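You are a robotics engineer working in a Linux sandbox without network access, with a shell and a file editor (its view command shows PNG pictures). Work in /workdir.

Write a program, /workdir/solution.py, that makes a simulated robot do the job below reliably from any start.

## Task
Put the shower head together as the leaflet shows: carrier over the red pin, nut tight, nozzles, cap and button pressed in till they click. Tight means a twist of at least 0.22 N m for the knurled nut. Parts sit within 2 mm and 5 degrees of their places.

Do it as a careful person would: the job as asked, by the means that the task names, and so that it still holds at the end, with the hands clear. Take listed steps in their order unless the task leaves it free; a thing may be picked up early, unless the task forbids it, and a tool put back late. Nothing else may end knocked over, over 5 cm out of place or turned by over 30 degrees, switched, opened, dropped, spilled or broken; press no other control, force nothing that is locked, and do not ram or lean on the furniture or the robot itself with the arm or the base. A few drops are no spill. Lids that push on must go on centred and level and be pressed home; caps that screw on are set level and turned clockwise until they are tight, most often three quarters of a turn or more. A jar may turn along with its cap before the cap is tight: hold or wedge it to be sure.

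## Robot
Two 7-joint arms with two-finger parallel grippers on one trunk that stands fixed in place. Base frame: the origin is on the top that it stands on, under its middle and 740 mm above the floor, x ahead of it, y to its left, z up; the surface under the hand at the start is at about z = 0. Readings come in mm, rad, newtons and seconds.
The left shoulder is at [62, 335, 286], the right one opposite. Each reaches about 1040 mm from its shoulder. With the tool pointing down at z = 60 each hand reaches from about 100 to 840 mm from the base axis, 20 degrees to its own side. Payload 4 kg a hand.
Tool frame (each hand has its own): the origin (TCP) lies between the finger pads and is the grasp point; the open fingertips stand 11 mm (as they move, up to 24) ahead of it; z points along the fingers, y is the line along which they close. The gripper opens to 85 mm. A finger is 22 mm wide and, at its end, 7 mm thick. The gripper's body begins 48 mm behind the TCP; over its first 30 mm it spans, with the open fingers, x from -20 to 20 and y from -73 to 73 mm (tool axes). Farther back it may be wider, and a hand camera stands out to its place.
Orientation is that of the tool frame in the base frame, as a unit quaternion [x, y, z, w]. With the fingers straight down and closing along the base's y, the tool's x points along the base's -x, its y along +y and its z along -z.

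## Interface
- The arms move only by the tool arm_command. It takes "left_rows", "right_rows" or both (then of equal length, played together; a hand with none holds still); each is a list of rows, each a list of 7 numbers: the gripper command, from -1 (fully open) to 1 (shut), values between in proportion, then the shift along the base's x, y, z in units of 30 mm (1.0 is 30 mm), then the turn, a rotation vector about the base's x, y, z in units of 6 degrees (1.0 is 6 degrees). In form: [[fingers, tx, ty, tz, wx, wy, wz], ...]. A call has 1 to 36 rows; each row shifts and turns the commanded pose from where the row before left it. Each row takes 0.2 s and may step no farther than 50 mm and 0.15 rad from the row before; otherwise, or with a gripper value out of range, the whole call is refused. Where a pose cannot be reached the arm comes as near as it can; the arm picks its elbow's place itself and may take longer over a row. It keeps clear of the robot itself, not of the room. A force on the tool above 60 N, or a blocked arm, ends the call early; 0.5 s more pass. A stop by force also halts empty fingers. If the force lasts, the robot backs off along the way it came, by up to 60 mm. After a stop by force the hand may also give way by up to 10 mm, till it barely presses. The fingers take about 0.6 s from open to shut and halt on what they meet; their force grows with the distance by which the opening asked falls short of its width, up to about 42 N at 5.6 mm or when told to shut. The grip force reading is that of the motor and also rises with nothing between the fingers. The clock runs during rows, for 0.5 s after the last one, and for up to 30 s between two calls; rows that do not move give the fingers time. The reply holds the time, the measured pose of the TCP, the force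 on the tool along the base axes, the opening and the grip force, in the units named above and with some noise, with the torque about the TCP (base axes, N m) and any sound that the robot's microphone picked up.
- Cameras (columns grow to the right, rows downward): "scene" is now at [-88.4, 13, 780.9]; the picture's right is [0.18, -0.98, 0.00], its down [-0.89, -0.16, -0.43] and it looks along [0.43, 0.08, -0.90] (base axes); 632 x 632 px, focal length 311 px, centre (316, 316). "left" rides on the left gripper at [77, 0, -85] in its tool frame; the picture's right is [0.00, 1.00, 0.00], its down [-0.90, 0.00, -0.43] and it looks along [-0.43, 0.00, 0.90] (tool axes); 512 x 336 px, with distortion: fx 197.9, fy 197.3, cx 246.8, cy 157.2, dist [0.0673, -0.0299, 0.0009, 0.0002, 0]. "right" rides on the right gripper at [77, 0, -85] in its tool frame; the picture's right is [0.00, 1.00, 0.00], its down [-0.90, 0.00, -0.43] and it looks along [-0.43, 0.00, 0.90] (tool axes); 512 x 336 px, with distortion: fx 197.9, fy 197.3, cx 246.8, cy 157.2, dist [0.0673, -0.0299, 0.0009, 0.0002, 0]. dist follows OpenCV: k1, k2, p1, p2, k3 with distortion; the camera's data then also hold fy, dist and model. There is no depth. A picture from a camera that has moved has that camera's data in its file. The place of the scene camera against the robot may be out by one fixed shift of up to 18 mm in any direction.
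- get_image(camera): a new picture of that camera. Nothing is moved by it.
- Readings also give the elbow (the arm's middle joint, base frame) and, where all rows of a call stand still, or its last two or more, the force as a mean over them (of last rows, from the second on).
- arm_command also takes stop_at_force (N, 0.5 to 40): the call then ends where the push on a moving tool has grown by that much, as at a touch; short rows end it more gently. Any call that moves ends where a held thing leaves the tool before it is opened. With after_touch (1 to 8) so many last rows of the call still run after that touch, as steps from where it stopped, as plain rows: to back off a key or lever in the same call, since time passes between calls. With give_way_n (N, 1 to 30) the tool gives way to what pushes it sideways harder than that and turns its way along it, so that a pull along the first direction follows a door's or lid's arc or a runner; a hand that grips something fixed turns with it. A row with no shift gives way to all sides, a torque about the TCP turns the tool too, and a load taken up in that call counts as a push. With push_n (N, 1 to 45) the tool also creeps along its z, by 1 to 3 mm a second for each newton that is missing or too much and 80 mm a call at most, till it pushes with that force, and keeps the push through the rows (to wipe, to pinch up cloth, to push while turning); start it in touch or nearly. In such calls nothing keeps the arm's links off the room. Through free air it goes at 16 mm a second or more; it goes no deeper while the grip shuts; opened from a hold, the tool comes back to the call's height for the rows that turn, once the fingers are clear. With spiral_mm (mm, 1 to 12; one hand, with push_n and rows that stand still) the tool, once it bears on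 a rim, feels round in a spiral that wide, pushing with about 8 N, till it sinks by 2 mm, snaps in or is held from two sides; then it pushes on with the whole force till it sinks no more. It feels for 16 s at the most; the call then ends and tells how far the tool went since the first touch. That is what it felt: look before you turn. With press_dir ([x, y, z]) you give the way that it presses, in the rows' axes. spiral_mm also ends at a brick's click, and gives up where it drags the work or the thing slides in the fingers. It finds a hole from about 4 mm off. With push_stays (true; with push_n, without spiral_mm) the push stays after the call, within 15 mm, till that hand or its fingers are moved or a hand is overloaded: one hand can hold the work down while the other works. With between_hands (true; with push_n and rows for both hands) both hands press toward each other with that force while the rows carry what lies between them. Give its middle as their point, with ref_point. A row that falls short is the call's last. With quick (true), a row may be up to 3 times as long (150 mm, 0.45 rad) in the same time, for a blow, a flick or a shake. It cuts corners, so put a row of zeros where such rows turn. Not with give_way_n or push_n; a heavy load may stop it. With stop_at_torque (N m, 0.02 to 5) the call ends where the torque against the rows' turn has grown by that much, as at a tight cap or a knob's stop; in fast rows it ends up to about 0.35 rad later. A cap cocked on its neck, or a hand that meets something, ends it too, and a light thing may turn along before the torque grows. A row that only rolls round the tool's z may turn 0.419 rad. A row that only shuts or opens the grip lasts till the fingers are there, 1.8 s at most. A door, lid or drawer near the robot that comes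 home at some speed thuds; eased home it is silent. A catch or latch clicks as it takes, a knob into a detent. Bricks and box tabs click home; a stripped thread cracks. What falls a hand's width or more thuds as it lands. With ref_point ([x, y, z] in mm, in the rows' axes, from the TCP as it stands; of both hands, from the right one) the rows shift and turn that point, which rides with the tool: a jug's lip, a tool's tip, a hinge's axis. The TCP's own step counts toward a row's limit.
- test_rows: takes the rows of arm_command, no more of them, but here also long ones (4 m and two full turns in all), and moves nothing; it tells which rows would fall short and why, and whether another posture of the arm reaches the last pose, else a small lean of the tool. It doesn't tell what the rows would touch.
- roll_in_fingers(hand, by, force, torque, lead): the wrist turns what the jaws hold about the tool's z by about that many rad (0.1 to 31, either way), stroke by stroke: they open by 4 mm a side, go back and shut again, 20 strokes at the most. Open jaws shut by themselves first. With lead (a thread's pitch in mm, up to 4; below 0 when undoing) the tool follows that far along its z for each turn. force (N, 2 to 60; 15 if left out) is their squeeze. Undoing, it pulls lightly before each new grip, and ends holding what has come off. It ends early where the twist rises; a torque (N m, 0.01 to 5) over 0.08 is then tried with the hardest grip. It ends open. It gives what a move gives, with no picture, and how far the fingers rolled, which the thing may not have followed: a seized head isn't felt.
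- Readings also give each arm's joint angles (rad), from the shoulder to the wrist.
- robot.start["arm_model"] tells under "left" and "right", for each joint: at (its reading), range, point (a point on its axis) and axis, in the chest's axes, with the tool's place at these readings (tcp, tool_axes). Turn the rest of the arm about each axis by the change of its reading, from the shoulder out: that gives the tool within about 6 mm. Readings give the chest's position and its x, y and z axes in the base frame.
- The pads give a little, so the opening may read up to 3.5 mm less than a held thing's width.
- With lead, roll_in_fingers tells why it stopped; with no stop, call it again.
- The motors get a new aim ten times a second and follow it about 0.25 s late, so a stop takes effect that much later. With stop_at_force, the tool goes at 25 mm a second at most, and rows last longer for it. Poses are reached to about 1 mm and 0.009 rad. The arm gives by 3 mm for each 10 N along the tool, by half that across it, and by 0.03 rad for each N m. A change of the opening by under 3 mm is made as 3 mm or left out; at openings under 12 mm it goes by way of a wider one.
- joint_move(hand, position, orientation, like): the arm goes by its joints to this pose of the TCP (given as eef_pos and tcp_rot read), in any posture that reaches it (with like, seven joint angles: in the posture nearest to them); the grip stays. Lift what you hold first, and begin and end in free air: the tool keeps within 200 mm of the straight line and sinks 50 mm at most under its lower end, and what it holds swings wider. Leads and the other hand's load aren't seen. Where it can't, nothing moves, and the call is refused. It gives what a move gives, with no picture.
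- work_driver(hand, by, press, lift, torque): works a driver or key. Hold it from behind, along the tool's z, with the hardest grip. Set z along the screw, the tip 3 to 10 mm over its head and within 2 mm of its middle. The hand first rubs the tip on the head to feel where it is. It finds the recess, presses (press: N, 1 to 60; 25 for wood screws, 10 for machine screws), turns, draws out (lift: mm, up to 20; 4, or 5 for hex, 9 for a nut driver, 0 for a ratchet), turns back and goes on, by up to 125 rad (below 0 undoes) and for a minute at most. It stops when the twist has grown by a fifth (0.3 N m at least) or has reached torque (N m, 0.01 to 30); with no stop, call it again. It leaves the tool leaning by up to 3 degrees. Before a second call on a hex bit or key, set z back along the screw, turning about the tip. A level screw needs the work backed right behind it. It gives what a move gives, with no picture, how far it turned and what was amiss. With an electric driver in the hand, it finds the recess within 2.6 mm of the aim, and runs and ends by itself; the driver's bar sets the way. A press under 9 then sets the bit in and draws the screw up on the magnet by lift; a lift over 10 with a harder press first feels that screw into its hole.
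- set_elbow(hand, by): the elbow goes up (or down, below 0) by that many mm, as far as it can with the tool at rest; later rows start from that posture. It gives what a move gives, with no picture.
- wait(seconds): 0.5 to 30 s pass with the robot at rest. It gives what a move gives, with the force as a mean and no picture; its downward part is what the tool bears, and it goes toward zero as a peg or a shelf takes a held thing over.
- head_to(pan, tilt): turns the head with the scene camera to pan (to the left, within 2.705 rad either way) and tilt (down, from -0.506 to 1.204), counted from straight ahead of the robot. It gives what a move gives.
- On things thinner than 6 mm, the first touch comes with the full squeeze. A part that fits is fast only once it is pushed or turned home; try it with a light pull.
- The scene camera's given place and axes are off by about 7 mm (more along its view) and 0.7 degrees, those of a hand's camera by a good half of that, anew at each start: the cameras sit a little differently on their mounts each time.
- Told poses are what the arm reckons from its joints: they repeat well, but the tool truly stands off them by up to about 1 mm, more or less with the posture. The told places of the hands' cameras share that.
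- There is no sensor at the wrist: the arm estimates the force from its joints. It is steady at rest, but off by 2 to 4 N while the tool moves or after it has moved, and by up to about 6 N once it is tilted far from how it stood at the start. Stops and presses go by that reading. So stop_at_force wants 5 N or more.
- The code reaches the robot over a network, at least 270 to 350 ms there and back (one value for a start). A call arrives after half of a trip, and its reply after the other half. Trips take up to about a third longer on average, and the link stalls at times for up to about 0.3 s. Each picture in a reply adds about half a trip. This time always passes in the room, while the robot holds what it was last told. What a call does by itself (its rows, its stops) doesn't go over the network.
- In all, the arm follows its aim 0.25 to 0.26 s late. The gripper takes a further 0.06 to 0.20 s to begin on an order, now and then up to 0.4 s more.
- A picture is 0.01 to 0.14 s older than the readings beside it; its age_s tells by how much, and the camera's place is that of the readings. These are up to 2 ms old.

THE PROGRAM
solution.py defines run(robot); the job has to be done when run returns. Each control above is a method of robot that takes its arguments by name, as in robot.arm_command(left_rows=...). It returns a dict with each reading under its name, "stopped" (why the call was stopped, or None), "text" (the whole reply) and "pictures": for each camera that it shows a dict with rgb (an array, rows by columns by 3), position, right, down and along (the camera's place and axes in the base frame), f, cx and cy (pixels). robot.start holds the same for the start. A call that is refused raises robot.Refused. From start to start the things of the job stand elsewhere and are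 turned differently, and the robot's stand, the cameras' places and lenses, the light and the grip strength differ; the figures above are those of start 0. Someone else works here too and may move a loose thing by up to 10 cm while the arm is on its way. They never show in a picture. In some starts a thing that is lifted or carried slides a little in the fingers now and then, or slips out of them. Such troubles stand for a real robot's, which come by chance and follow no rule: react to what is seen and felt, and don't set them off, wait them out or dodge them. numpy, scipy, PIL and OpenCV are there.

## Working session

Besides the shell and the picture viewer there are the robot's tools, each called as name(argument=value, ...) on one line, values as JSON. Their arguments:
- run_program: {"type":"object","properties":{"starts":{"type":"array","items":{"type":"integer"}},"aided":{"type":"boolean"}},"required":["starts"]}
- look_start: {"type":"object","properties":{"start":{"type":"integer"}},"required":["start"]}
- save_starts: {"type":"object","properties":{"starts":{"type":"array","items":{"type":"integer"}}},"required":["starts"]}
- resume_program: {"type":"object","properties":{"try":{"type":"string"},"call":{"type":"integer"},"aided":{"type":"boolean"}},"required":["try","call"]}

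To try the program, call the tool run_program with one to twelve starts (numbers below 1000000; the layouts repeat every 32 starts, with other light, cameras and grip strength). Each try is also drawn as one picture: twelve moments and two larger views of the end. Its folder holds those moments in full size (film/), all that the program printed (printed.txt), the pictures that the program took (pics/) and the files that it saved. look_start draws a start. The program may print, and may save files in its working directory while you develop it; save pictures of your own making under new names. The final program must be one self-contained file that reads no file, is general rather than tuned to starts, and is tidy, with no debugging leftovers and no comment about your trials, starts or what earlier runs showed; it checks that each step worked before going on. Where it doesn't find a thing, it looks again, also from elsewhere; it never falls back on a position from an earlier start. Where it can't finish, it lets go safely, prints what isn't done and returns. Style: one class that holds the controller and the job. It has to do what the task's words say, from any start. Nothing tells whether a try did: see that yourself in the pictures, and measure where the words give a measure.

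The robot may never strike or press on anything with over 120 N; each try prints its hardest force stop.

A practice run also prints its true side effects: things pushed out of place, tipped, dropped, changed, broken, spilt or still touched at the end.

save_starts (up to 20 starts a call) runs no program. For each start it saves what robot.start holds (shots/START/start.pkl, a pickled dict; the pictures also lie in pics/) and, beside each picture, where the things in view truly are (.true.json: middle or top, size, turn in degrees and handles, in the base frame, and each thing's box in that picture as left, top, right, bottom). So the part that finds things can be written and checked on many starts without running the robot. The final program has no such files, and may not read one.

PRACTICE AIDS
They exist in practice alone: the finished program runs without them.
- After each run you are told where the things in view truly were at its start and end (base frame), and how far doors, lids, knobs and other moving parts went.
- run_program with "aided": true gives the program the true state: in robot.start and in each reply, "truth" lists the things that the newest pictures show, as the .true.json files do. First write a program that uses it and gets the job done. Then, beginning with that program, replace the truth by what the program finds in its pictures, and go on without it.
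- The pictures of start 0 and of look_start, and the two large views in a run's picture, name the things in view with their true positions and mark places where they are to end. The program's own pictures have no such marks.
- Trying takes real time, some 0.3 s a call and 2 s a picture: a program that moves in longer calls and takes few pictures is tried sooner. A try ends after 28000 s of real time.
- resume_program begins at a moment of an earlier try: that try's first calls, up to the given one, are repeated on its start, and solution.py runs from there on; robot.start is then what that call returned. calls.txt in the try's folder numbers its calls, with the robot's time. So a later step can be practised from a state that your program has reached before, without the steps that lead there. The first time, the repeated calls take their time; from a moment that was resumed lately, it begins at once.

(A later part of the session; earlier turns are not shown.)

```bash
cd /workdir; mkdir -p dev; cat > dev/base.py <<'EOF'
import numpy as np, cv2, pickle, time
from scipy.spatial.transform import Rotation as Rot

def down(yaw, tilt=0.0, tdir=0.0):
    """tool down; yaw=0: tool y along base y, camera toward robot."""
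    R = Rot.from_euler('z', yaw).as_matrix() @ np.diag([-1.0, 1.0, -1.0])
    if tilt:
        ax = np.array([np.sin(tdir), -np.cos(tdir), 0])
        R = Rot.from_rotvec(ax * tilt).as_matrix() @ R
    return R

class X:
    def __init__(s, robot):
        s.r = robot; s.last = robot.start; s.g = {'left': -1, 'right': -1}; s.n = 0
    def pos(s, h): return np.array(s.last[h + '_eef_pos'])
    def rot(s, h): return Rot.from_quat(s.last[h + '_tcp_rot']).as_matrix()
    def move(s, h, p, R=None, g=None, step=40, hold=0, **kw):
        if g is not None: s.g[h] = g
        p0, R0 = s.pos(h), s.rot(h)
        if R is None: R = R0
        d = np.array(p) - p0; w = Rot.from_matrix(R @ R0.T).as_rotvec()
        n = max(1, int(np.ceil(max(np.linalg.norm(d) / step, np.linalg.norm(w) / 0.14))))
        rows = [[s.g[h], *(d / n / 30), *(w / n / np.radians(6))]] * n + [[s.g[h], 0,0,0,0,0,0]] * hold
        rows = [[float(v) for v in r] for r in rows]
        for i in range(0, len(rows), 36):
            s.last = s.r.arm_command(**{h + '_rows': rows[i:i + 36]}, **kw)
        print('move', h, np.round(p,1), '->', s.pos(h), s.last['stopped'], s.last[h+'_contact_force'], s.last[h+'_gripper_width'], list(s.last.get('pictures', {})))
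        return s.last
    def snap(s, cam, name):
        r = s.r.get_image(camera=cam)
        p = r['pictures'][cam]
        pickle.dump(dict(pic=p, truth=r.get('truth'), rd={k:v for k,v in r.items() if k!='pictures'}), open(name + '.pkl', 'wb'))
        return p
EOF
cat dev/base.py > solution.py; cat >> solution.py <<'EOF'
def run(robot):
    x = X(robot)
    print(robot.start.get('truth'))
    # leaflet
    x.move('right', [400,-367,380])
    x.move('left', [450,250,380])
    print(x.last['text'])
    def camat(h, c, R):
        return np.array(c) - R @ np.array([77,0,-85])
    yaw = np.radians(8)
    n = np.array([np.cos(yaw), np.sin(yaw), 0]); u = np.array([-np.sin(yaw), np.cos(yaw), 0])
    L = np.array([674,-58,133.])
    R = down(yaw, np.radians(45), yaw)
    k=0
    for dz in (60,-40):
        for du in (-130,0,130):
            c = L + u*du + np.array([0,0,dz]) + n*dz*0.5 - n*150 + np.array([0,0,110])
            R = down(yaw, np.radians(20), yaw)
            R = down(yaw, np.radians(42), yaw)
            p = camat('right', c, R)
            x.move('right', p - n*30, R)
            x.snap('right', f'leaf{k}'); k+=1
    x.move('right', [400,-300,300], down(0))
    x.snap('scene','sc')
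EOF
```

```text
(no output)
```

run_program(starts=[0], aided=true)

```text
start 0: the program ran to its end; ended at 22 s after 16 calls; force stops 0; side effects: none; picture: runs/002_start0/film.png
truly, at the start (base frame, mm): water filter middle [384.0, -270.0, 10.0], turned -49.0 degrees; flow limiter middle [270.0, -103.0, 7.0], turned 26.0 degrees; sealing ring middle [440.0, 237.0, 15.0], turned -98.0 degrees; nozzle carrier middle [249.0, 245.0, 11.0], turned -66.0 degrees; spray face middle [470.0, 471.0, 14.0], turned 128.0 degrees; rain nozzle middle [243.0, -210.0, 9.0], turned -140.0 degrees; jet nozzle middle [319.0, -226.0, 9.0], turned -35.0 degrees; rain nozzle middle [173.0, -164.0, 9.0], turned -17.0 degrees; jet nozzle middle [440.0, -53.0, 9.0], turned 141.0 degrees; rain nozzle middle [144.0, -272.0, 9.0], turned -161.0 degrees; jet nozzle middle [263.0, -314.0, 9.0], turned -26.0 degrees; knurled nut middle [323.0, -137.0, 6.0], turned -74.0 degrees; trim cap middle [499.0, -74.0, 7.0], turned 164.0 degrees; mode button middle [149.0, 92.0, 8.0], turned 76.0 degrees; leaflet middle [674.0, -58.0, 133.0], turned -82.0 degrees; ring rest middle [440.0, 237.0, 6.0], turned -98.0 degrees
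truly, at the end (base frame, mm): water filter middle [384.0, -270.0, 10.0], turned -49.0 degrees; flow limiter middle [270.0, -103.0, 7.0], turned 26.0 degrees; sealing ring middle [440.0, 237.0, 15.0], turned -98.0 degrees; nozzle carrier middle [249.0, 245.0, 11.0], turned -66.0 degrees; spray face middle [470.0, 471.0, 14.0], turned 128.0 degrees; rain nozzle middle [243.0, -210.0, 9.0], turned -140.0 degrees; jet nozzle middle [319.0, -226.0, 9.0], turned -35.0 degrees; rain nozzle middle [173.0, -164.0, 9.0], turned -17.0 degrees; jet nozzle middle [440.0, -53.0, 9.0], turned 141.0 degrees; rain nozzle middle [144.0, -272.0, 9.0], turned -161.0 degrees; jet nozzle middle [263.0, -314.0, 9.0], turned -26.0 degrees; knurled nut middle [323.0, -137.0, 6.0], turned -74.0 degrees; trim cap middle [499.0, -74.0, 7.0], turned 164.0 degrees; mode button middle [149.0, 92.0, 8.0], turned 76.0 degrees; ring rest middle [440.0, 237.0, 6.0], turned -98.0 degrees; leaflet middle [674.0, -58.0, 133.0], turned -82.0 degrees
 -272.0, 9.0], 'size': [22.0, 22.0, 17.0], 'yaw': -161.0, 'tilt': 0, 'foot_top_z': [0.0, 17.0]}, {'name': 'jet nozzle', 'centre': [263.0, -314.0, 9.0], 'size': [18.0, 18.0, 17.0], 'yaw': -26.0, 'tilt': 0, 'foot_top_z': [0.0, 17.0]}, {'name': 'knurled nut', 'centre': [323.0, -137.0, 6.0], 'size': [36.0, 36.0, 12.0], 'yaw': -74.0, 'tilt': 0, 'foot_top_z': [0.0, 12.0]}, {'name': 'trim cap', 'centre': [499.0, -74.0, 7.0], 'size': [30.0, 30.0, 14.0], 'yaw': 164.0, 'tilt': 0, 'foot_top_z': [0.0, 14.0]}, {'name': 'mode button', 'centre': [149.0, 92.0, 8.0], 'size': [21.0, 21.0, 15.0], 'yaw': 76.0, 'tilt': 0, 'foot_top_z': [0.0, 15.0]}, {'name': 'leaflet', 'centre': [674.0, -58.0, 133.0], 'size': [420.0, 193.0, 265.0], 'yaw': -82.0, 'tilt': 0, 'foot_top_z': [0.0, 265.0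]}, {'name': 'ring rest', 'centre': [440.0, 237.0, 6.0], 'size': [80.0, 130.0, 12.0], 'yaw': -98.0, 'tilt': 0, 'foot_top_z': [0.0, 12.0]}]
move right [ 400 -367  380] -> [ 399.7 -366.9  380.9] None [0.9, 0.5, 0.7] 85.2 []
move left [450 250 380] -> [450.  249.5 380.7] None [1.8, -0.4, -0.1] 85.2 []
t: 3.0
left_eef_pos: [450.0, 249.5, 380.7]
left_tcp_rot: [-0.001, 1.0, -0.001, 0.0]
left_contact_force: [1.8, -0.4, -0.1]
left_wrist_torque: [0.22, 0.33, -0.15]
left_gripper_width: 85.2
left_gripper_force: 0.1
left_joint angles: [0.005, 0.213, -0.253, 1.389, 0.052, 1.546, 2.887]
left_elbow: [146.9, 334.9, 697.0]
right_eef_pos: [399.8, -366.9, 380.0]
right_tcp_rot: [-0.001, 1.0, 0.0, 0.001]
right_contact_force: [1.2, 0.8, 0.8]
right_wrist_torque: [-0.15, 0.23, -0.06]
right_gripper_width: 85.2
right_gripper_force: 0.0
right_joint angles: [1.909, -0.6, 1.267, 1.583, 0.579, 1.728, 2.545]
right_elbow: [147.2, -546.0, 636.0]
left joints allow a turn about the tool's z of: [0.175, -6.109]
chest position: [-0.2, -0.1, 285.9]
chest axes: [[1.0, 0.0001, 0.0], [-0.0001, 1.0, 0.0], [0.0, 0.0, 1.0]]
head pan, tilt: [0.182, 1.124]
move right [ 656.5 -191.7  291.4] -> [ 656.6 -192.6  291.9] None [0.6, -0.8, -0.8] 85.2 []
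move right [638.4 -63.  291.4] -> [638.1 -62.7 291. ] None [0.9, 1.3, -0.5] 85.2 []
move right [620.4  65.7 291.4] -> [630.8  -3.9 292. ] None [1.1, -0.6, -0.9] 85.2 []
move right [ 607.  -198.7  191.4] -> [ 607.  -197.4  191.4] None [2.1, -0.3, 0.6] 85.2 []
move right [588.9 -70.  191.4] -> [588.7 -69.5 191.6] None [1.2, 0.0, 0.2] 85.2 []
move right [570.8  58.8 191.4] -> [581.3 -15.4 190.8] None [1.5, -1.0, 0.9] 85.2 []
move right [ 400 -300  300] -> [ 400.2 -300.8  300. ] None [0.1, 1.4, 0.1] 85.2 []
```

```bash
cd /workdir; ls runs/002_start0 runs/002_start0/*/; cat runs/002_start0/calls.txt | cut -c1-200; python3 -c "
import cv2,numpy as np,pickle
ims=[pickle.load(open(f'runs/002_start0/leaf{k}.pkl','rb'))['pic']['rgb'][::-1,::-1,::-1] for k in range(6)]
cv2.imwrite('v/a.png',np.vstack([np.hstack(ims[:3][::-1]),np.hstack(ims[3:][::-1])]))
"
```

```text
runs/002_start0:
calls.txt
film
film.png
leaf0.pkl
leaf1.pkl
leaf2.pkl
leaf3.pkl
leaf4.pkl
leaf5.pkl
pics
printed.txt
sc.pkl
solution.py

runs/002_start0/film/:
00_0s.png
01_0s.png
02_6s.png
03_6s.png
04_14s.png
05_14s.png
06_22s.png
07_22s.png
08_22s.png
09_22s.png
10_22s.png
11_22s.png

runs/002_start0/pics/:
000_left.json
000_left.png
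000_right.json
000_right.png
000_scene.json
000_scene.png
005_right.json
005_right.png
007_right.json
007_right.png
009_right.json
009_right.png
012_right.json
012_right.png
014_right.json
014_right.png
016_right.json
016_right.png
019_scene.json
019_scene.png
1 1.1 s arm_command
2 3.0 s arm_command
3 6.4 s arm_command
4 6.7 s get_image
5 8.5 s arm_command
6 8.8 s get_image
7 10.6 s arm_command
8 10.9 s get_image
9 13.8 s arm_command
10 14.1 s get_image
11 16.1 s arm_command
12 16.4 s get_image
13 18.5 s arm_command
14 18.8 s get_image
15 21.8 s arm_command
16 22.1 s get_image
```

View /workdir/v/a.png

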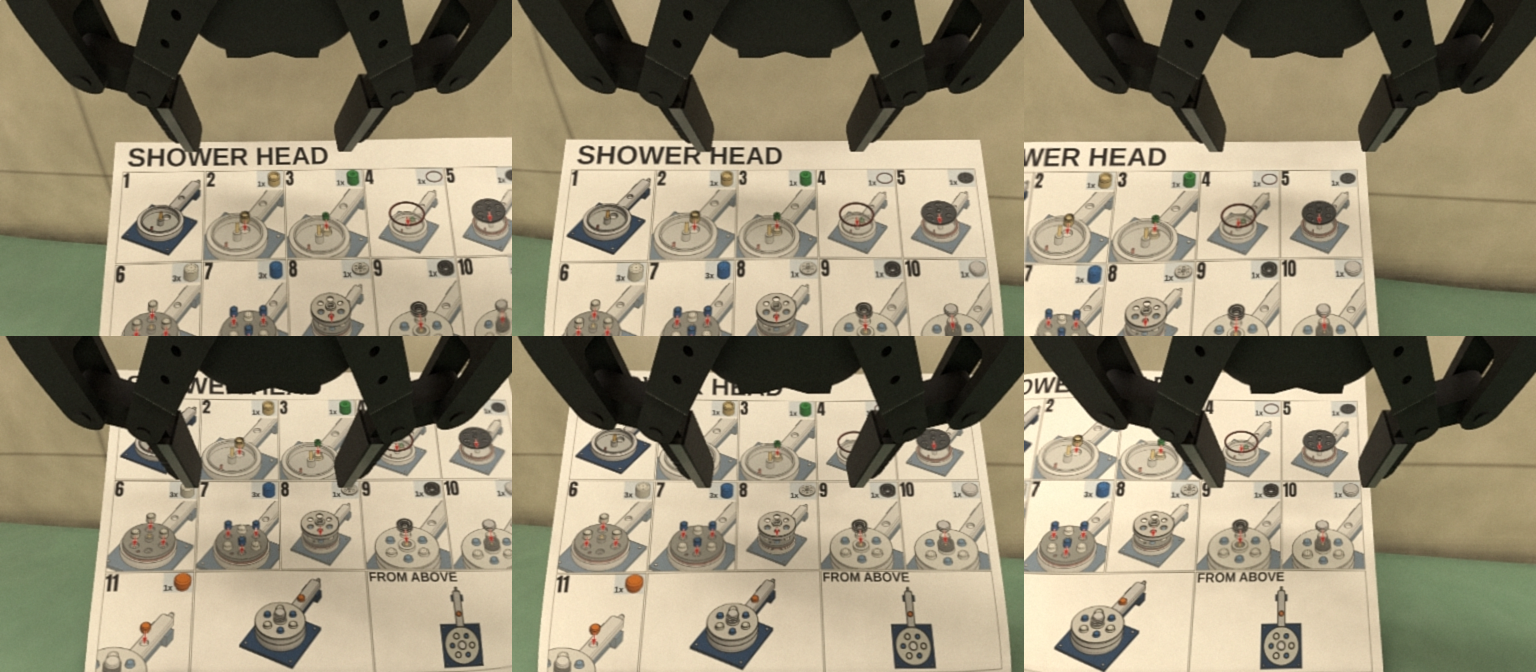

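```bash
cd /workdir; cat > dev/geo.py <<'EOF'
import numpy as np, cv2, pickle, json
def project(pic, P):
    P=np.asarray(P,float); d=P-np.asarray(pic['position'])
    z=d@np.asarray(pic['along']); x=d@np.asarray(pic['right'])/z; y=d@np.asarray(pic['down'])/z
    if 'dist' in pic:
        k1,k2,p1,p2,k3=pic['dist']; r2=x*x+y*y; k=1+k1*r2+k2*r2*r2+k3*r2**3
        x,y=x*k+2*p1*x*y+p2*(r2+2*x*x), y*k+p1*(r2+2*y*y)+2*p2*x*y
    return np.stack([pic['cx']+pic['f']*x, pic['cy']+pic.get('fy',pic['f'])*y],-1)
def ray(pic, uv):
    uv=np.asarray(uv,float); x0=(uv[...,0]-pic['cx'])/pic['f']; y0=(uv[...,1]-pic['cy'])/pic.get('fy',pic['f'])
    x,y=x0,y0
    if 'dist' in pic:
        k1,k2,p1,p2,k3=pic['dist']
        for _ in range(12):
            r2=x*x+y*y; k=1+k1*r2+k2*r2*r2+k3*r2**3
            x,y=(x0-2*p1*x*y-p2*(r2+2*x*x))/k,(y0-p1*(r2+2*y*y)-2*p2*x*y)/k
    return x[...,None]*np.asarray(pic['right'])+y[...,None]*np.asarray(pic['down'])+np.asarray(pic['along'])
def onplane(pic, uv, z):
    d=ray(pic,uv); p=np.asarray(pic['position']); return p+d*((z-p[2])/d[...,2])[...,None]
def tri(obs):
    A=np.zeros((3,3)); b=np.zeros(3)
    for pic,uv in obs:
        d=ray(pic,uv); d/=np.linalg.norm(d); M=np.eye(3)-np.outer(d,d); A+=M; b+=M@np.asarray(pic['position'])
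    P=np.linalg.solve(A,b); return P,[np.round(project(p,P)-uv,1) for p,uv in obs]
def ortho(pic,c,z,half,res):
    g=np.arange(-half,half+1e-6,res)
    X,Y=np.meshgrid(c[0]-g,c[1]-g,indexing='ij')
    uv=project(pic,np.stack([X,Y,np.full_like(X,z)],-1)).astype(np.float32)
    return cv2.remap(pic['rgb'],uv[...,0],uv[...,1],cv2.INTER_CUBIC)
def load(f): return pickle.load(open(f,'rb'))['pic']
def save(f,rgb): cv2.imwrite(f,np.ascontiguousarray(rgb[...,::-1]))
def grid(ims,n):
    h=max(i.shape[0] for i in ims); w=max(i.shape[1] for i in ims)
    ims=[np.pad(i,((0,h-i.shape[0]),(0,w-i.shape[1]),(0,0))) for i in ims]
    while len(ims)%n: ims.append(np.zeros_like(ims[0]))
    return np.vstack([np.hstack(ims[i:i+n]) for i in range(0,len(ims),n)])
def up(im,k): return cv2.resize(np.ascontiguousarray(im),None,fx=k,fy=k,interpolation=cv2.INTER_CUBIC)
EOF
python3 -c "
import sys; sys.path.insert(0,'dev')
from geo import *
d=pickle.load(open('shots/0/start.pkl','rb'))['pictures']
print(onplane(d['scene'],[332.5,301],50), onplane(d['scene'],[338.5,265],40), onplane(d['left'],[237,20],50))
ps=[load(f'runs/002_start0/leaf{k}.pkl') for k in range(6)]
def f(x,y): return [511-x,335-y]
print(tri([(ps[1],f(573-512,140)),(ps[2],f(115,142))]))
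print(tri([(ps[1],f(979-512,140)),(ps[0],f(1366-1024,141))]))
print(tri([(ps[4],f(823-512,570-336)),(ps[3],f(1197-1024,570-336)),(ps[5],f(367,570-336))]))
"
```

```text
[308.09379621  40.8214306   50.        ] [432.49401164  42.75489768  40.        ] [314.36864723  51.88705669  50.        ]
(array([721.59944757, 178.90776811, 253.31319866]), [array([0.1, 0.5]), array([-0.1, -0.5])])
(array([ 768.04721326, -261.34230433,  258.10458501]), [array([ 0. , -0.1]), array([-0. ,  0.1])])
(array([ 635.88282655, -107.36764186,   81.45206738]), [array([1.1, 0. ]), array([-0.4, -0.1]), array([-1.,  0.])])
```

```bash
cd /workdir; cat dev/base.py > solution.py; cat >> solution.py <<'EOF'
def run(robot):
    x = X(robot)
    def camat(c, R): return np.array(c) - R @ np.array([77,0,-85])
    x.move('left', [350,500,380])
    x.move('right', [400,-367,380])
    yaw = np.radians(8)
    n = np.array([np.cos(yaw), np.sin(yaw), 0]); u = np.array([-np.sin(yaw), np.cos(yaw), 0])
    a=np.radians(27)
    upv = n*np.sin(a)+np.array([0,0,np.cos(a)]); N = -n*np.cos(a)+np.array([0,0,np.sin(a)])
    top=np.array([745,-42,257.])
    k=0
    R = down(yaw, np.radians(63-15), yaw)
    for dv in (-45,-125):
        for du in (-125,-40,45,130):
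            c = top + u*du + upv*(dv-35) + N*100
            x.move('right', camat(c,R), R, stop_at_force=None) if 0 else x.move('right', camat(c,R), R)
            x.snap('right', f'leaf{k}'); k+=1
    for du in (130,0,-125):
        c = top + u*du + upv*(-215) + N*120
        x.move('right', camat(c,R)+[0,0,10], R)
        x.snap('right', f'leaf{k}'); k+=1
    x.move('right', [450,-100,250], R)
    x.move('right', [400,-100,200], down(0))
    B=np.array([311,45,50.])
    k=0
    for yaw in (0,-50,-100,-150):
        R=down(np.radians(yaw))
        for off,z in ((0,130),(50,105)):
            p=B+R@np.array([-off,0,0]); p[2]=z
            x.move('right', p, R)
            x.snap('right', f'body{k}'); k+=1
    x.move('right',[420,45,120],down(np.radians(0)))
    x.snap('right', f'body{k}'); k+=1
    x.move('right',[480,45,110],down(np.radians(0)))
    x.snap('right', f'body{k}'); k+=1
    x.move('right',[400,-100,130],down(np.radians(0)))
    for nm,c in [('cap',[499,-74]),('filter',[384,-270]),('jet',[319,-226]),('nut',[323,-137]),('lim',[270,-103]),('rain',[243,-210])]:
        x.move('right',[c[0]+0,c[1],45],down(0))
        x.snap('right', nm+'0')
        x.move('right',[c[0]+65,c[1],45],down(0))
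        x.snap('right', nm+'1')
    x.move('right',[300,-350,200],down(0))
    for nm,c in [('face',[470,471]),('ring',[440,237]),('car',[249,245]),('but',[149,92])]:
        x.move('left',[c[0]+0,c[1],100],down(0))
        x.move('left',[c[0]+0,c[1],60],down(0))
        x.snap('left', nm+'0')
        x.move('left',[c[0]+65,c[1],70],down(0))
        x.snap('left', nm+'1')
        x.move('left',[c[0]+65,c[1],130],down(0))
        x.snap('left', nm+'2')
EOF
```

```text
(no output)
```

run_program(starts=[0], aided=true)

```text
start 0: the program ran to its end; ended at 109 s after 100 calls; force stops 0; side effects: none; picture: runs/003_start0/film.png
truly, at the start (base frame, mm): water filter middle [384.0, -270.0, 10.0], turned -49.0 degrees; flow limiter middle [270.0, -103.0, 7.0], turned 26.0 degrees; sealing ring middle [440.0, 237.0, 15.0], turned -98.0 degrees; nozzle carrier middle [249.0, 245.0, 11.0], turned -66.0 degrees; spray face middle [470.0, 471.0, 14.0], turned 128.0 degrees; rain nozzle middle [243.0, -210.0, 9.0], turned -140.0 degrees; jet nozzle middle [319.0, -226.0, 9.0], turned -35.0 degrees; rain nozzle middle [173.0, -164.0, 9.0], turned -17.0 degrees; jet nozzle middle [440.0, -53.0, 9.0], turned 141.0 degrees; rain nozzle middle [144.0, -272.0, 9.0], turned -161.0 degrees; jet nozzle middle [263.0, -314.0, 9.0], turned -26.0 degrees; knurled nut middle [323.0, -137.0, 6.0], turned -74.0 degrees; trim cap middle [499.0, -74.0, 7.0], turned 164.0 degrees; mode button middle [149.0, 92.0, 8.0], turned 76.0 degrees; leaflet middle [674.0, -58.0, 133.0], turned -82.0 degrees; ring rest middle [440.0, 237.0, 6.0], turned -98.0 degrees
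truly, at the end (base frame, mm): water filter middle [384.0, -270.0, 10.0], turned -49.0 degrees; flow limiter middle [270.0, -103.0, 7.0], turned 26.0 degrees; sealing ring middle [440.0, 237.0, 15.0], turned -98.0 degrees; nozzle carrier middle [249.0, 245.0, 11.0], turned -66.0 degrees; spray face middle [470.0, 471.0, 14.0], turned 128.0 degrees; rain nozzle middle [243.0, -210.0, 9.0], turned -140.0 degrees; jet nozzle middle [319.0, -226.0, 9.0], turned -35.0 degrees; rain nozzle middle [173.0, -164.0, 9.0], turned -17.0 degrees; jet nozzle middle [440.0, -53.0, 9.0], turned 141.0 degrees; rain nozzle middle [144.0, -272.0, 9.0], turned -161.0 degrees; jet nozzle middle [263.0, -314.0, 9.0], turned -26.0 degrees; knurled nut middle [323.0, -137.0, 6.0], turned -74.0 degrees; trim cap middle [499.0, -74.0, 7.0], turned 164.0 degrees; mode button middle [149.0, 92.0, 8.0], turned 76.0 degrees; ring rest middle [440.0, 237.0, 6.0], turned -98.0 degrees
64.3] None [0.6, 0.4, 0.3] 85.2 []
move right [480  45 110] -> [366.  -30.6 162.2] None [-0.6, 0.6, 1.6] 85.2 []
move right [ 400 -100  130] -> [400.6 -99.9 129.9] None [1.4, 0.3, 1.1] 85.2 []
move right [499 -74  45] -> [498.8 -73.7  44.8] None [0.5, 0.8, 2.1] 85.2 []
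move right [564 -74  45] -> [563.7 -74.3  45.6] None [0.8, -0.2, 1.4] 85.2 []
move right [ 384 -270   45] -> [ 383.8 -271.1   45.3] None [0.9, -0.3, 0.6] 85.2 []
move right [ 449 -270   45] -> [ 449.3 -268.7   44.6] None [0.3, 0.1, 1.3] 85.2 []
move right [ 319 -226   45] -> [ 318.8 -226.6   44.6] None [0.9, 0.3, 1.3] 85.2 []
move right [ 384 -226   45] -> [ 384.  -225.4   45. ] None [0.8, -0.1, 1.4] 85.2 []
move right [ 323 -137   45] -> [ 322.7 -137.2   45.8] None [0.7, 0.1, 0.5] 85.2 []
move right [ 388 -137   45] -> [ 388.1 -137.5   44.4] None [0.5, -0.4, 1.4] 85.2 []
move right [ 270 -103   45] -> [ 274.9 -103.7   45.8] None [1.0, 0.1, 0.7] 85.2 []
move right [ 335 -103   45] -> [ 335.7 -103.6   44.5] None [-1.0, 0.4, 1.0] 85.2 []
move right [ 243 -210   45] -> [ 258.7 -192.1   45.6] None [1.1, 0.3, 1.1] 85.2 []
move right [ 308 -210   45] -> [ 309.1 -209.9   44.3] None [0.7, -0.3, 0.4] 85.2 []
move right [ 300 -350  200] -> [ 299.  -348.9  199.6] None [0.7, -0.1, 0.2] 85.2 []
move left [470 471 100] -> [470.2 472.4  99.7] None [0.1, -0.4, 1.3] 85.2 []
move left [470 471  60] -> [469.9 470.7  60.1] None [2.3, -0.3, 0.8] 85.2 []
move left [535 471  70] -> [535.1 471.3  70.1] None [-0.8, 0.8, -0.6] 85.2 []
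move left [535 471 130] -> [535.1 470.7 130.3] None [2.2, 0.2, -0.3] 85.2 []
move left [440 237 100] -> [440.2 236.8 100.4] None [-1.5, 1.7, 0.3] 85.2 []
move left [440 237  60] -> [439.7 237.8  58.9] None [0.6, -0.8, 1.0] 85.2 []
move left [505 237  70] -> [505.7 236.8  70.6] None [-0.5, 1.6, 0.2] 85.2 []
move left [505 237 130] -> [505.1 236.5 130.4] None [1.2, 1.0, -1.0] 85.2 []
move left [249 245 100] -> [247.8 245.5 100.2] None [2.0, 0.9, -0.5] 85.2 []
move left [249 245  60] -> [250.4 244.5  80.8] None [-1.8, 1.6, 0.8] 85.2 []
move left [314 245  70] -> [313.3 244.2  69.4] None [0.1, 1.9, 0.4] 85.2 []
move left [314 245 130] -> [313.9 245.6 130.3] None [1.2, -0.3, -2.0] 85.2 []
move left [149  92 100] -> [148.7  91.8  99.8] None [3.5, 2.3, -1.6] 85.2 []
move left [149  92  60] -> [149.8  92.2  59.9] None [1.5, -0.4, 1.4] 85.2 []
move left [214  92  70] -> [213.8  91.6  69.9] None [-0.6, 0.4, 0.9] 85.2 []
move left [214  92 130] -> [214.4  92.5 129.8] None [2.3, 2.3, -0.3] 85.2 []
```

```bash
cd /workdir; sed -n 1,32p runs/003_start0/printed.txt; python3 -c "
import sys; sys.path.insert(0,'dev')
from geo import *
ims=[load(f'runs/003_start0/leaf{k}.pkl')['rgb'][::-1,::-1] for k in range(11)]
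save('v/a.png',grid([up(ims[k][130:,60:460],2) for k in (3,2,1,0,7,6,5,4)],2))
ims=[load(f'runs/003_start0/body{k}.pkl')['rgb'][::-1,::-1] for k in range(10)]
save('v/b.png',grid(ims,3))
"
```

```text
move left [350 500 380] -> [349.9 498.3 380.9] None [1.2, 0.8, -1.3] 85.2 []
move right [ 400 -367  380] -> [ 400.1 -367.2  380.5] None [0.3, -0.3, -0.7] 85.2 []
move right [ 751.8 -167.3  231.5] -> [ 751.9 -166.8  231.2] None [1.4, -0.6, -0.9] 85.2 []
move right [739.9 -83.1 231.5] -> [739.6 -82.7 231.9] None [0.6, -0.6, 0.3] 85.2 []
move right [728.1   1.1 231.5] -> [729.5  -6.7 232.4] None [0.3, 0.0, -0.1] 85.2 []
move right [716.3  85.2 231.5] -> [729.5  -7.1 232.2] None [0.2, 0.2, -0.6] 85.2 []
move right [ 715.8 -172.3  160.2] -> [ 715.7 -171.6  159.5] None [1.8, 0.8, 0.4] 85.2 []
move right [704.  -88.2 160.2] -> [704.2 -88.8 160.2] None [2.8, -0.1, 0.2] 85.2 []
move right [692.1  -4.  160.2] -> [692.9  -5.8 160.2] None [1.7, -0.5, 0.3] 85.2 []
move right [680.3  80.2 160.2] -> [692.9  -6.  160.2] None [1.8, -0.9, 0.3] 85.2 []
move right [637.9  74.2 130.3] -> [692.8  -4.9 160.2] None [2.0, 0.9, 0.4] 85.2 []
move right [656.  -54.5 130.3] -> [654.9 -55.  130.2] None [1.7, 0.3, 0.8] 85.2 []
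move right [ 673.4 -178.3  130.3] -> [ 673.2 -178.1  130. ] None [1.9, 0.1, -0.3] 85.2 []
move right [ 450 -100  250] -> [450.7 -99.8 249.8] None [2.6, -0.5, 0.0] 85.2 []
move right [ 400 -100  200] -> [400.1 -99.1 200.2] None [1.5, 1.5, 1.3] 85.2 []
move right [311.  45. 130.] -> [362.6 -38.8 169.9] None [0.5, 0.0, 1.0] 85.2 []
move right [361.  45. 105.] -> [362.2 -37.9 169. ] None [1.0, 0.3, 1.1] 85.2 []
move right [311.  45. 130.] -> [362.3 -37.9 168.6] None [1.1, 1.3, 1.0] 85.2 []
move right [343.1   6.7 105. ] -> [363.2 -36.4 167.6] None [0.7, 1.0, 0.8] 85.2 []
move right [311.  45. 130.] -> [362.7 -35.9 167.2] None [1.6, 1.6, 1.0] 85.2 []
move right [302.3  -4.2 105. ] -> [362.7 -34.8 165.8] None [0.4, -0.4, 1.4] 85.2 []
move right [311.  45. 130.] -> [363.2 -33.3 165.3] None [0.7, 0.7, 0.9] 85.2 []
move right [267.7  20.  105. ] -> [360.1 -32.8 164.4] None [0.7, 0.6, 1.2] 85.2 []
move right [420  45 120] -> [362.3 -32.1 164.3] None [0.6, 0.4, 0.3] 85.2 []
move right [480  45 110] -> [366.  -30.6 162.2] None [-0.6, 0.6, 1.6] 85.2 []
move right [ 400 -100  130] -> [400.6 -99.9 129.9] None [1.4, 0.3, 1.1] 85.2 []
move right [499 -74  45] -> [498.8 -73.7  44.8] None [0.5, 0.8, 2.1] 85.2 []
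move right [564 -74  45] -> [563.7 -74.3  45.6] None [0.8, -0.2, 1.4] 85.2 []
move right [ 384 -270   45] -> [ 383.8 -271.1   45.3] None [0.9, -0.3, 0.6] 85.2 []
move right [ 449 -270   45] -> [ 449.3 -268.7   44.6] None [0.3, 0.1, 1.3] 85.2 []
move right [ 319 -226   45] -> [ 318.8 -226.6   44.6] None [0.9, 0.3, 1.3] 85.2 []
move right [ 384 -226   45] -> [ 384.  -225.4   45. ] None [0.8, -0.1, 1.4] 85.2 []
```

View /workdir/v/a.png

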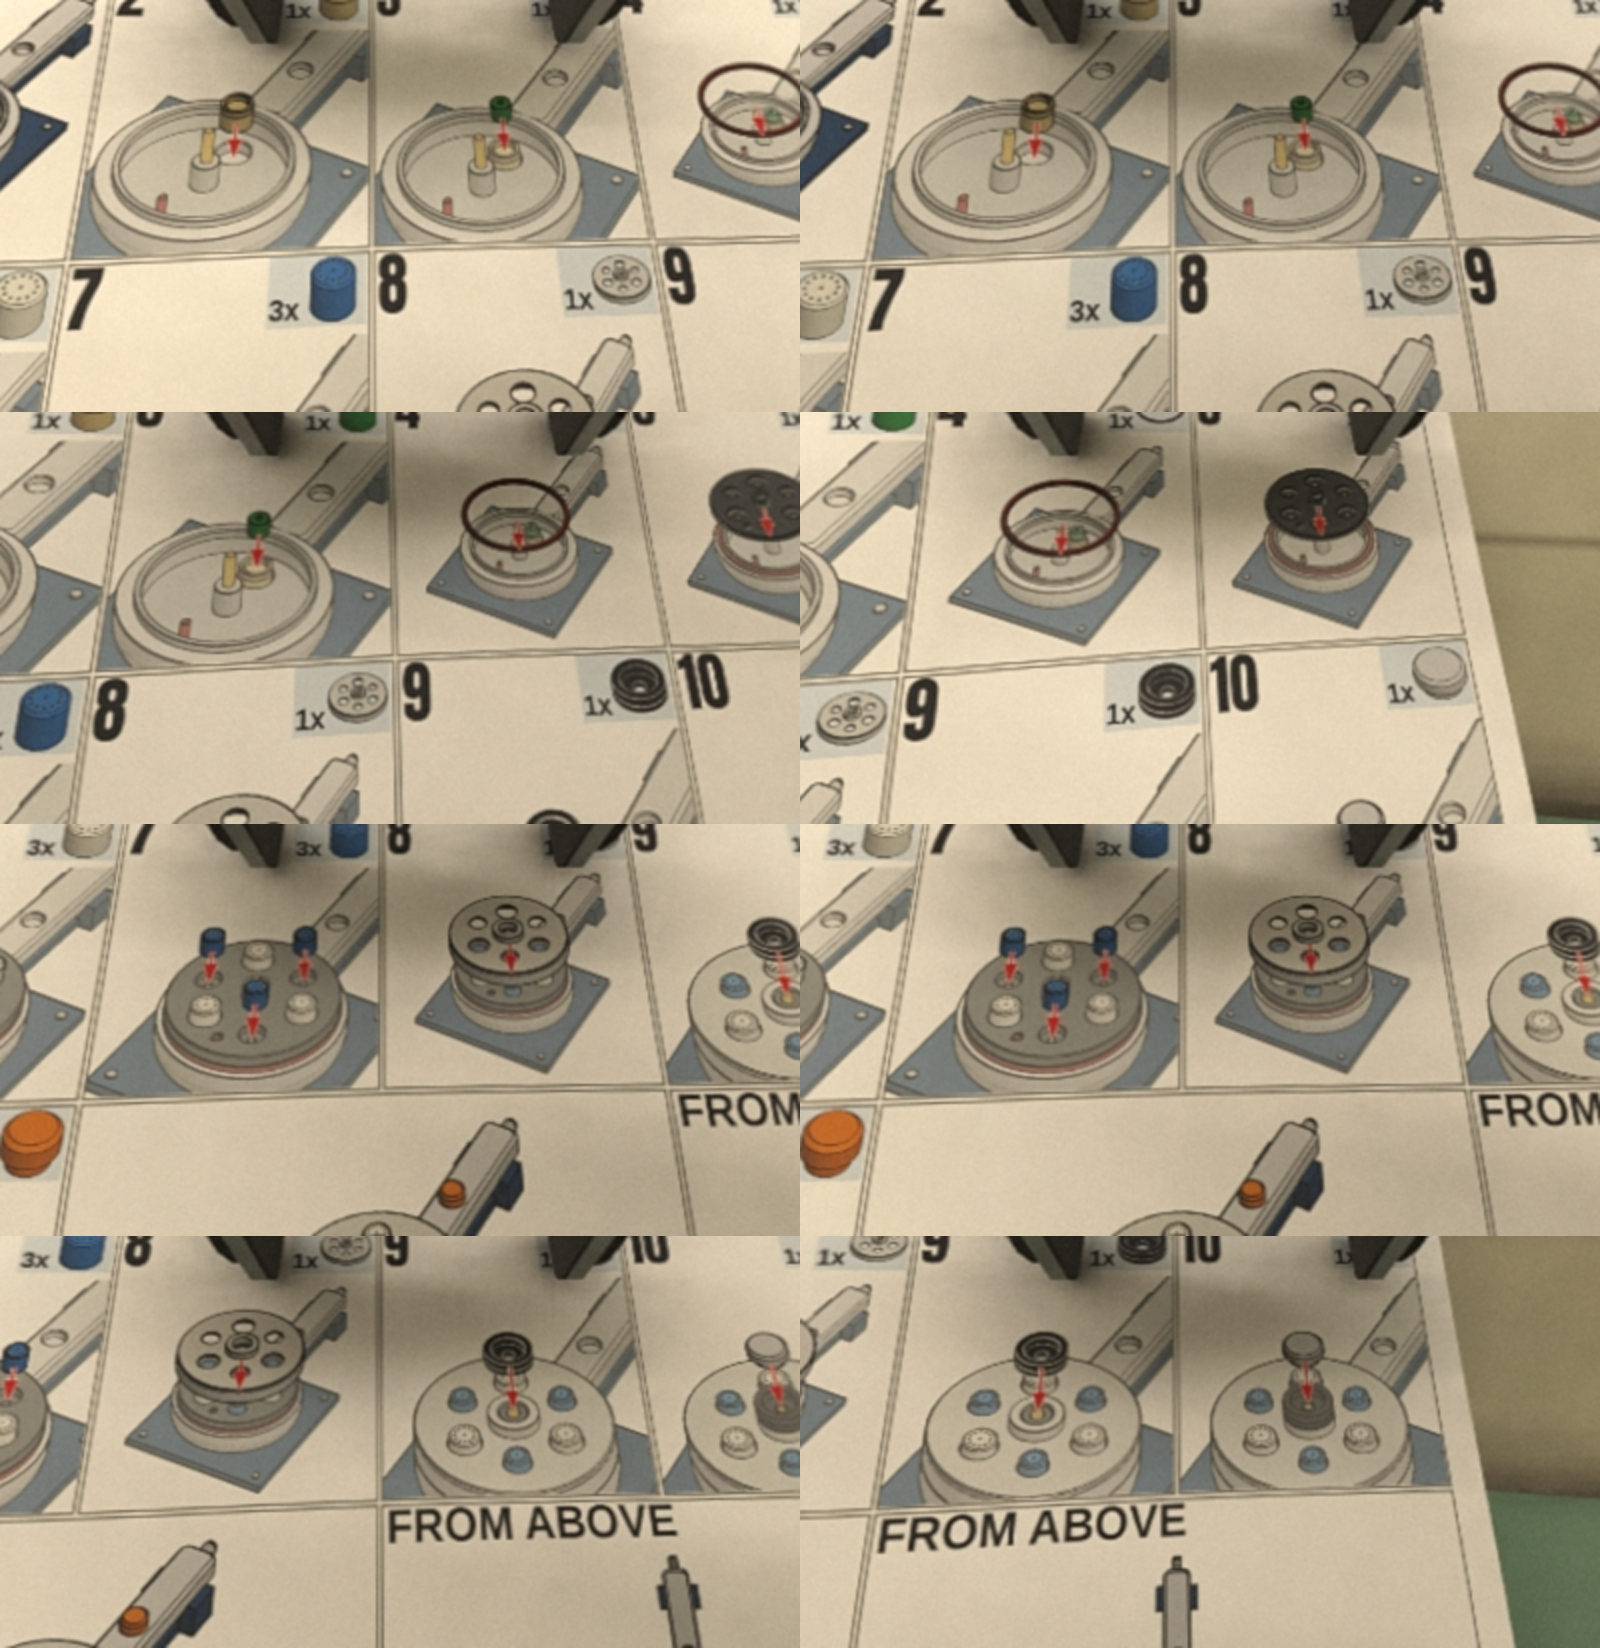

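View /workdir/v/b.png

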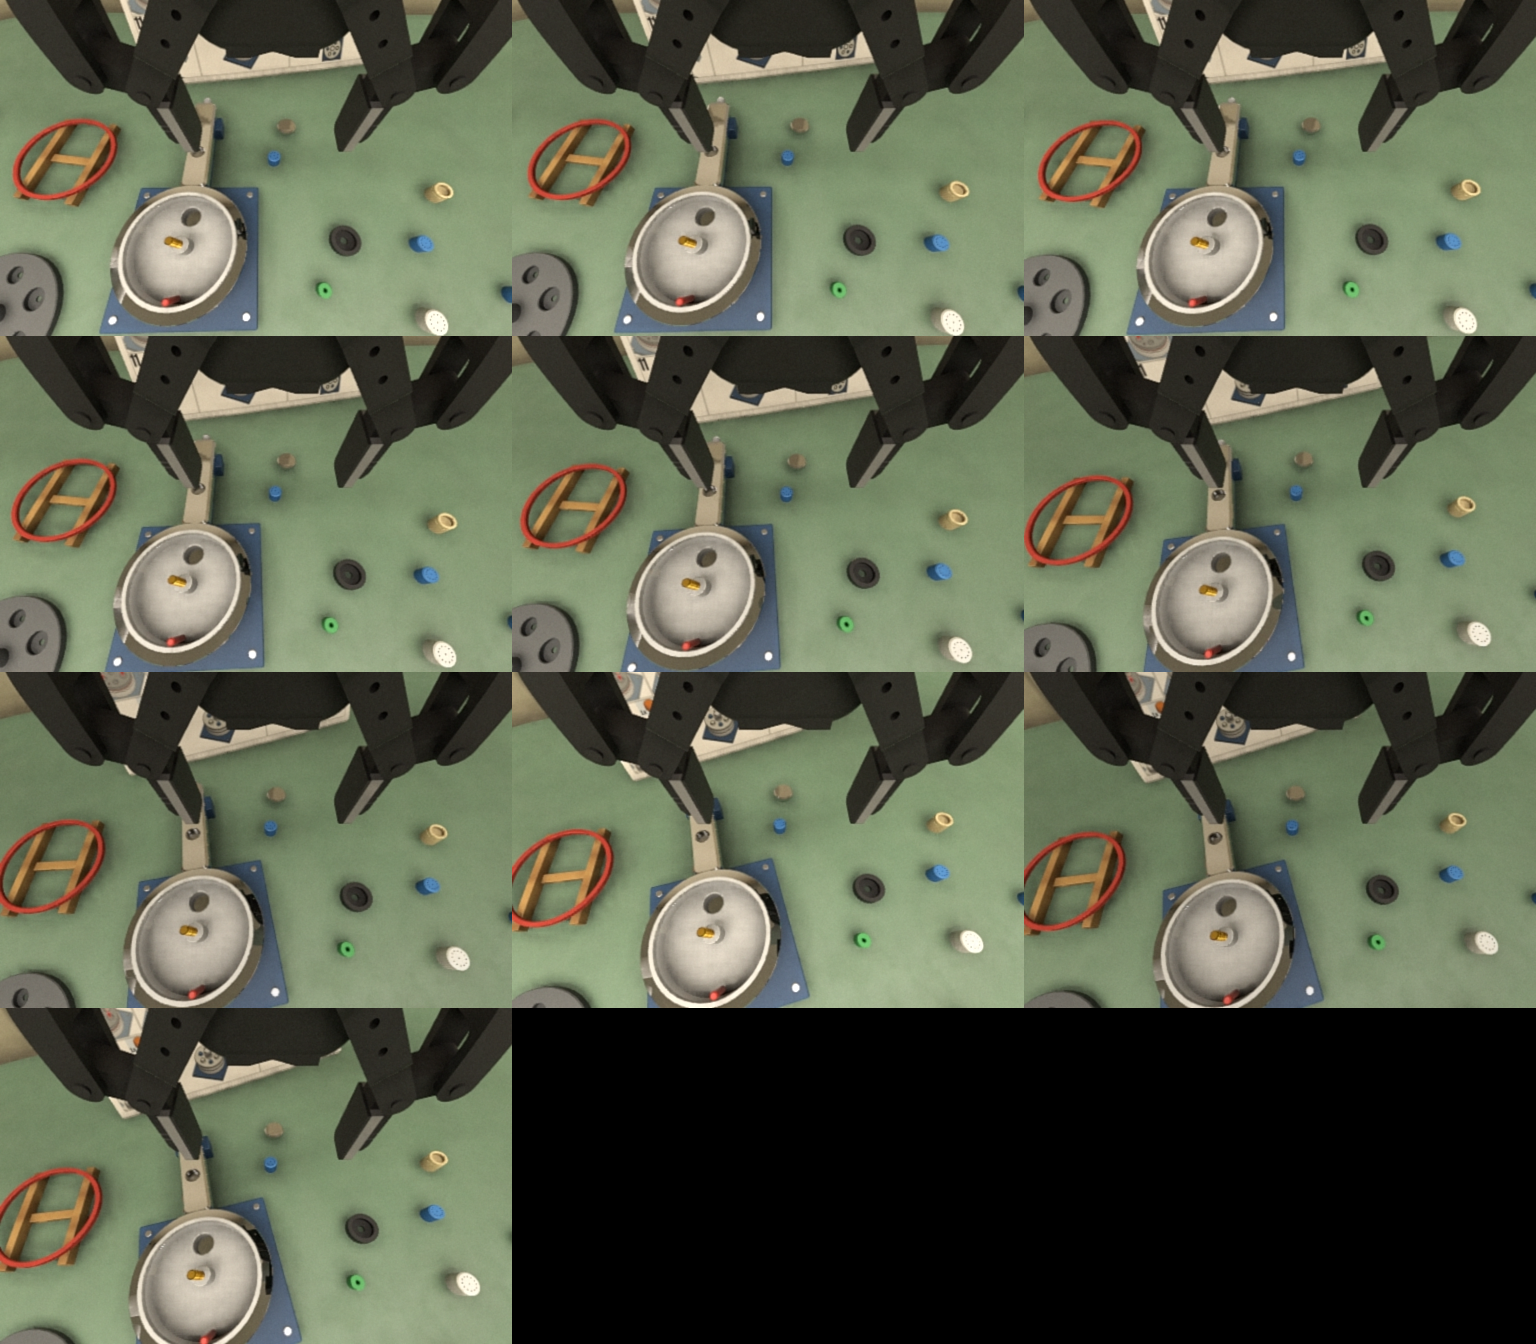

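```bash
cd /workdir; python3 -c "
import sys; sys.path.insert(0,'dev')
from geo import *
for n in ['leaf0','leaf1','leaf2','leaf3','leaf7','body0','body3','body9','lim0','rain0','rain1','cap0']:
    d=pickle.load(open(f'runs/003_start0/{n}.pkl','rb'))['rd']; print(n,d['right_eef_pos'],d['right_joint angles'],d['right_elbow'])
for n in ['face0','ring0','car0','but0']:
    d=pickle.load(open(f'runs/003_start0/{n}.pkl','rb'))['rd']; print(n,d['left_eef_pos'],d['left_joint angles'],d['left_elbow'])
print(d['text'])
for i in range(16):
    d=pickle.load(open(f'shots/{i}/start.pkl','rb')); print(i,d['left_joint angles'],d['right_joint angles'],d['arm_model']['left']['point'][0],d['arm_model']['right']['point'][0], d['text'].split('chest position')[1].split('head')[0].replace('\n',' '))
ims=[]
T=dict(cap=[499,-74,7],filter=[384,-270,10],jet=[319,-226,9],nut=[323,-137,6],lim=[270,-103,7],rain=[243,-210,9],but=[149,92,8])
for n,c in T.items():
    for k in range(2):
        p=load(f'runs/003_start0/{n}{k}.pkl'); u,v=project(p,c).round().astype(int)
        ims.append(up(cv2.getRectSubPix(p['rgb'],(80,80),(float(u),float(v)))[::-1,::-1],4))
save('v/a.png',grid(ims,5))
ims=[load(f'runs/003_start0/{n}{k}.pkl')['rgb'][::-1,::-1] for n in ('face','ring','car') for k in range(3)]
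save('v/b.png',grid(ims,3))
"
```

```text
Traceback (most recent call last):
  File "<string>", line 5, in <module>
    d=pickle.load(open(f'runs/003_start0/{n}.pkl','rb'))['rd']; print(n,d['right_eef_pos'],d['right_joint angles'],d['right_elbow'])
                                                                        ~^^^^^^^^^^^^^^^^^
KeyError: 'right_eef_pos'
```

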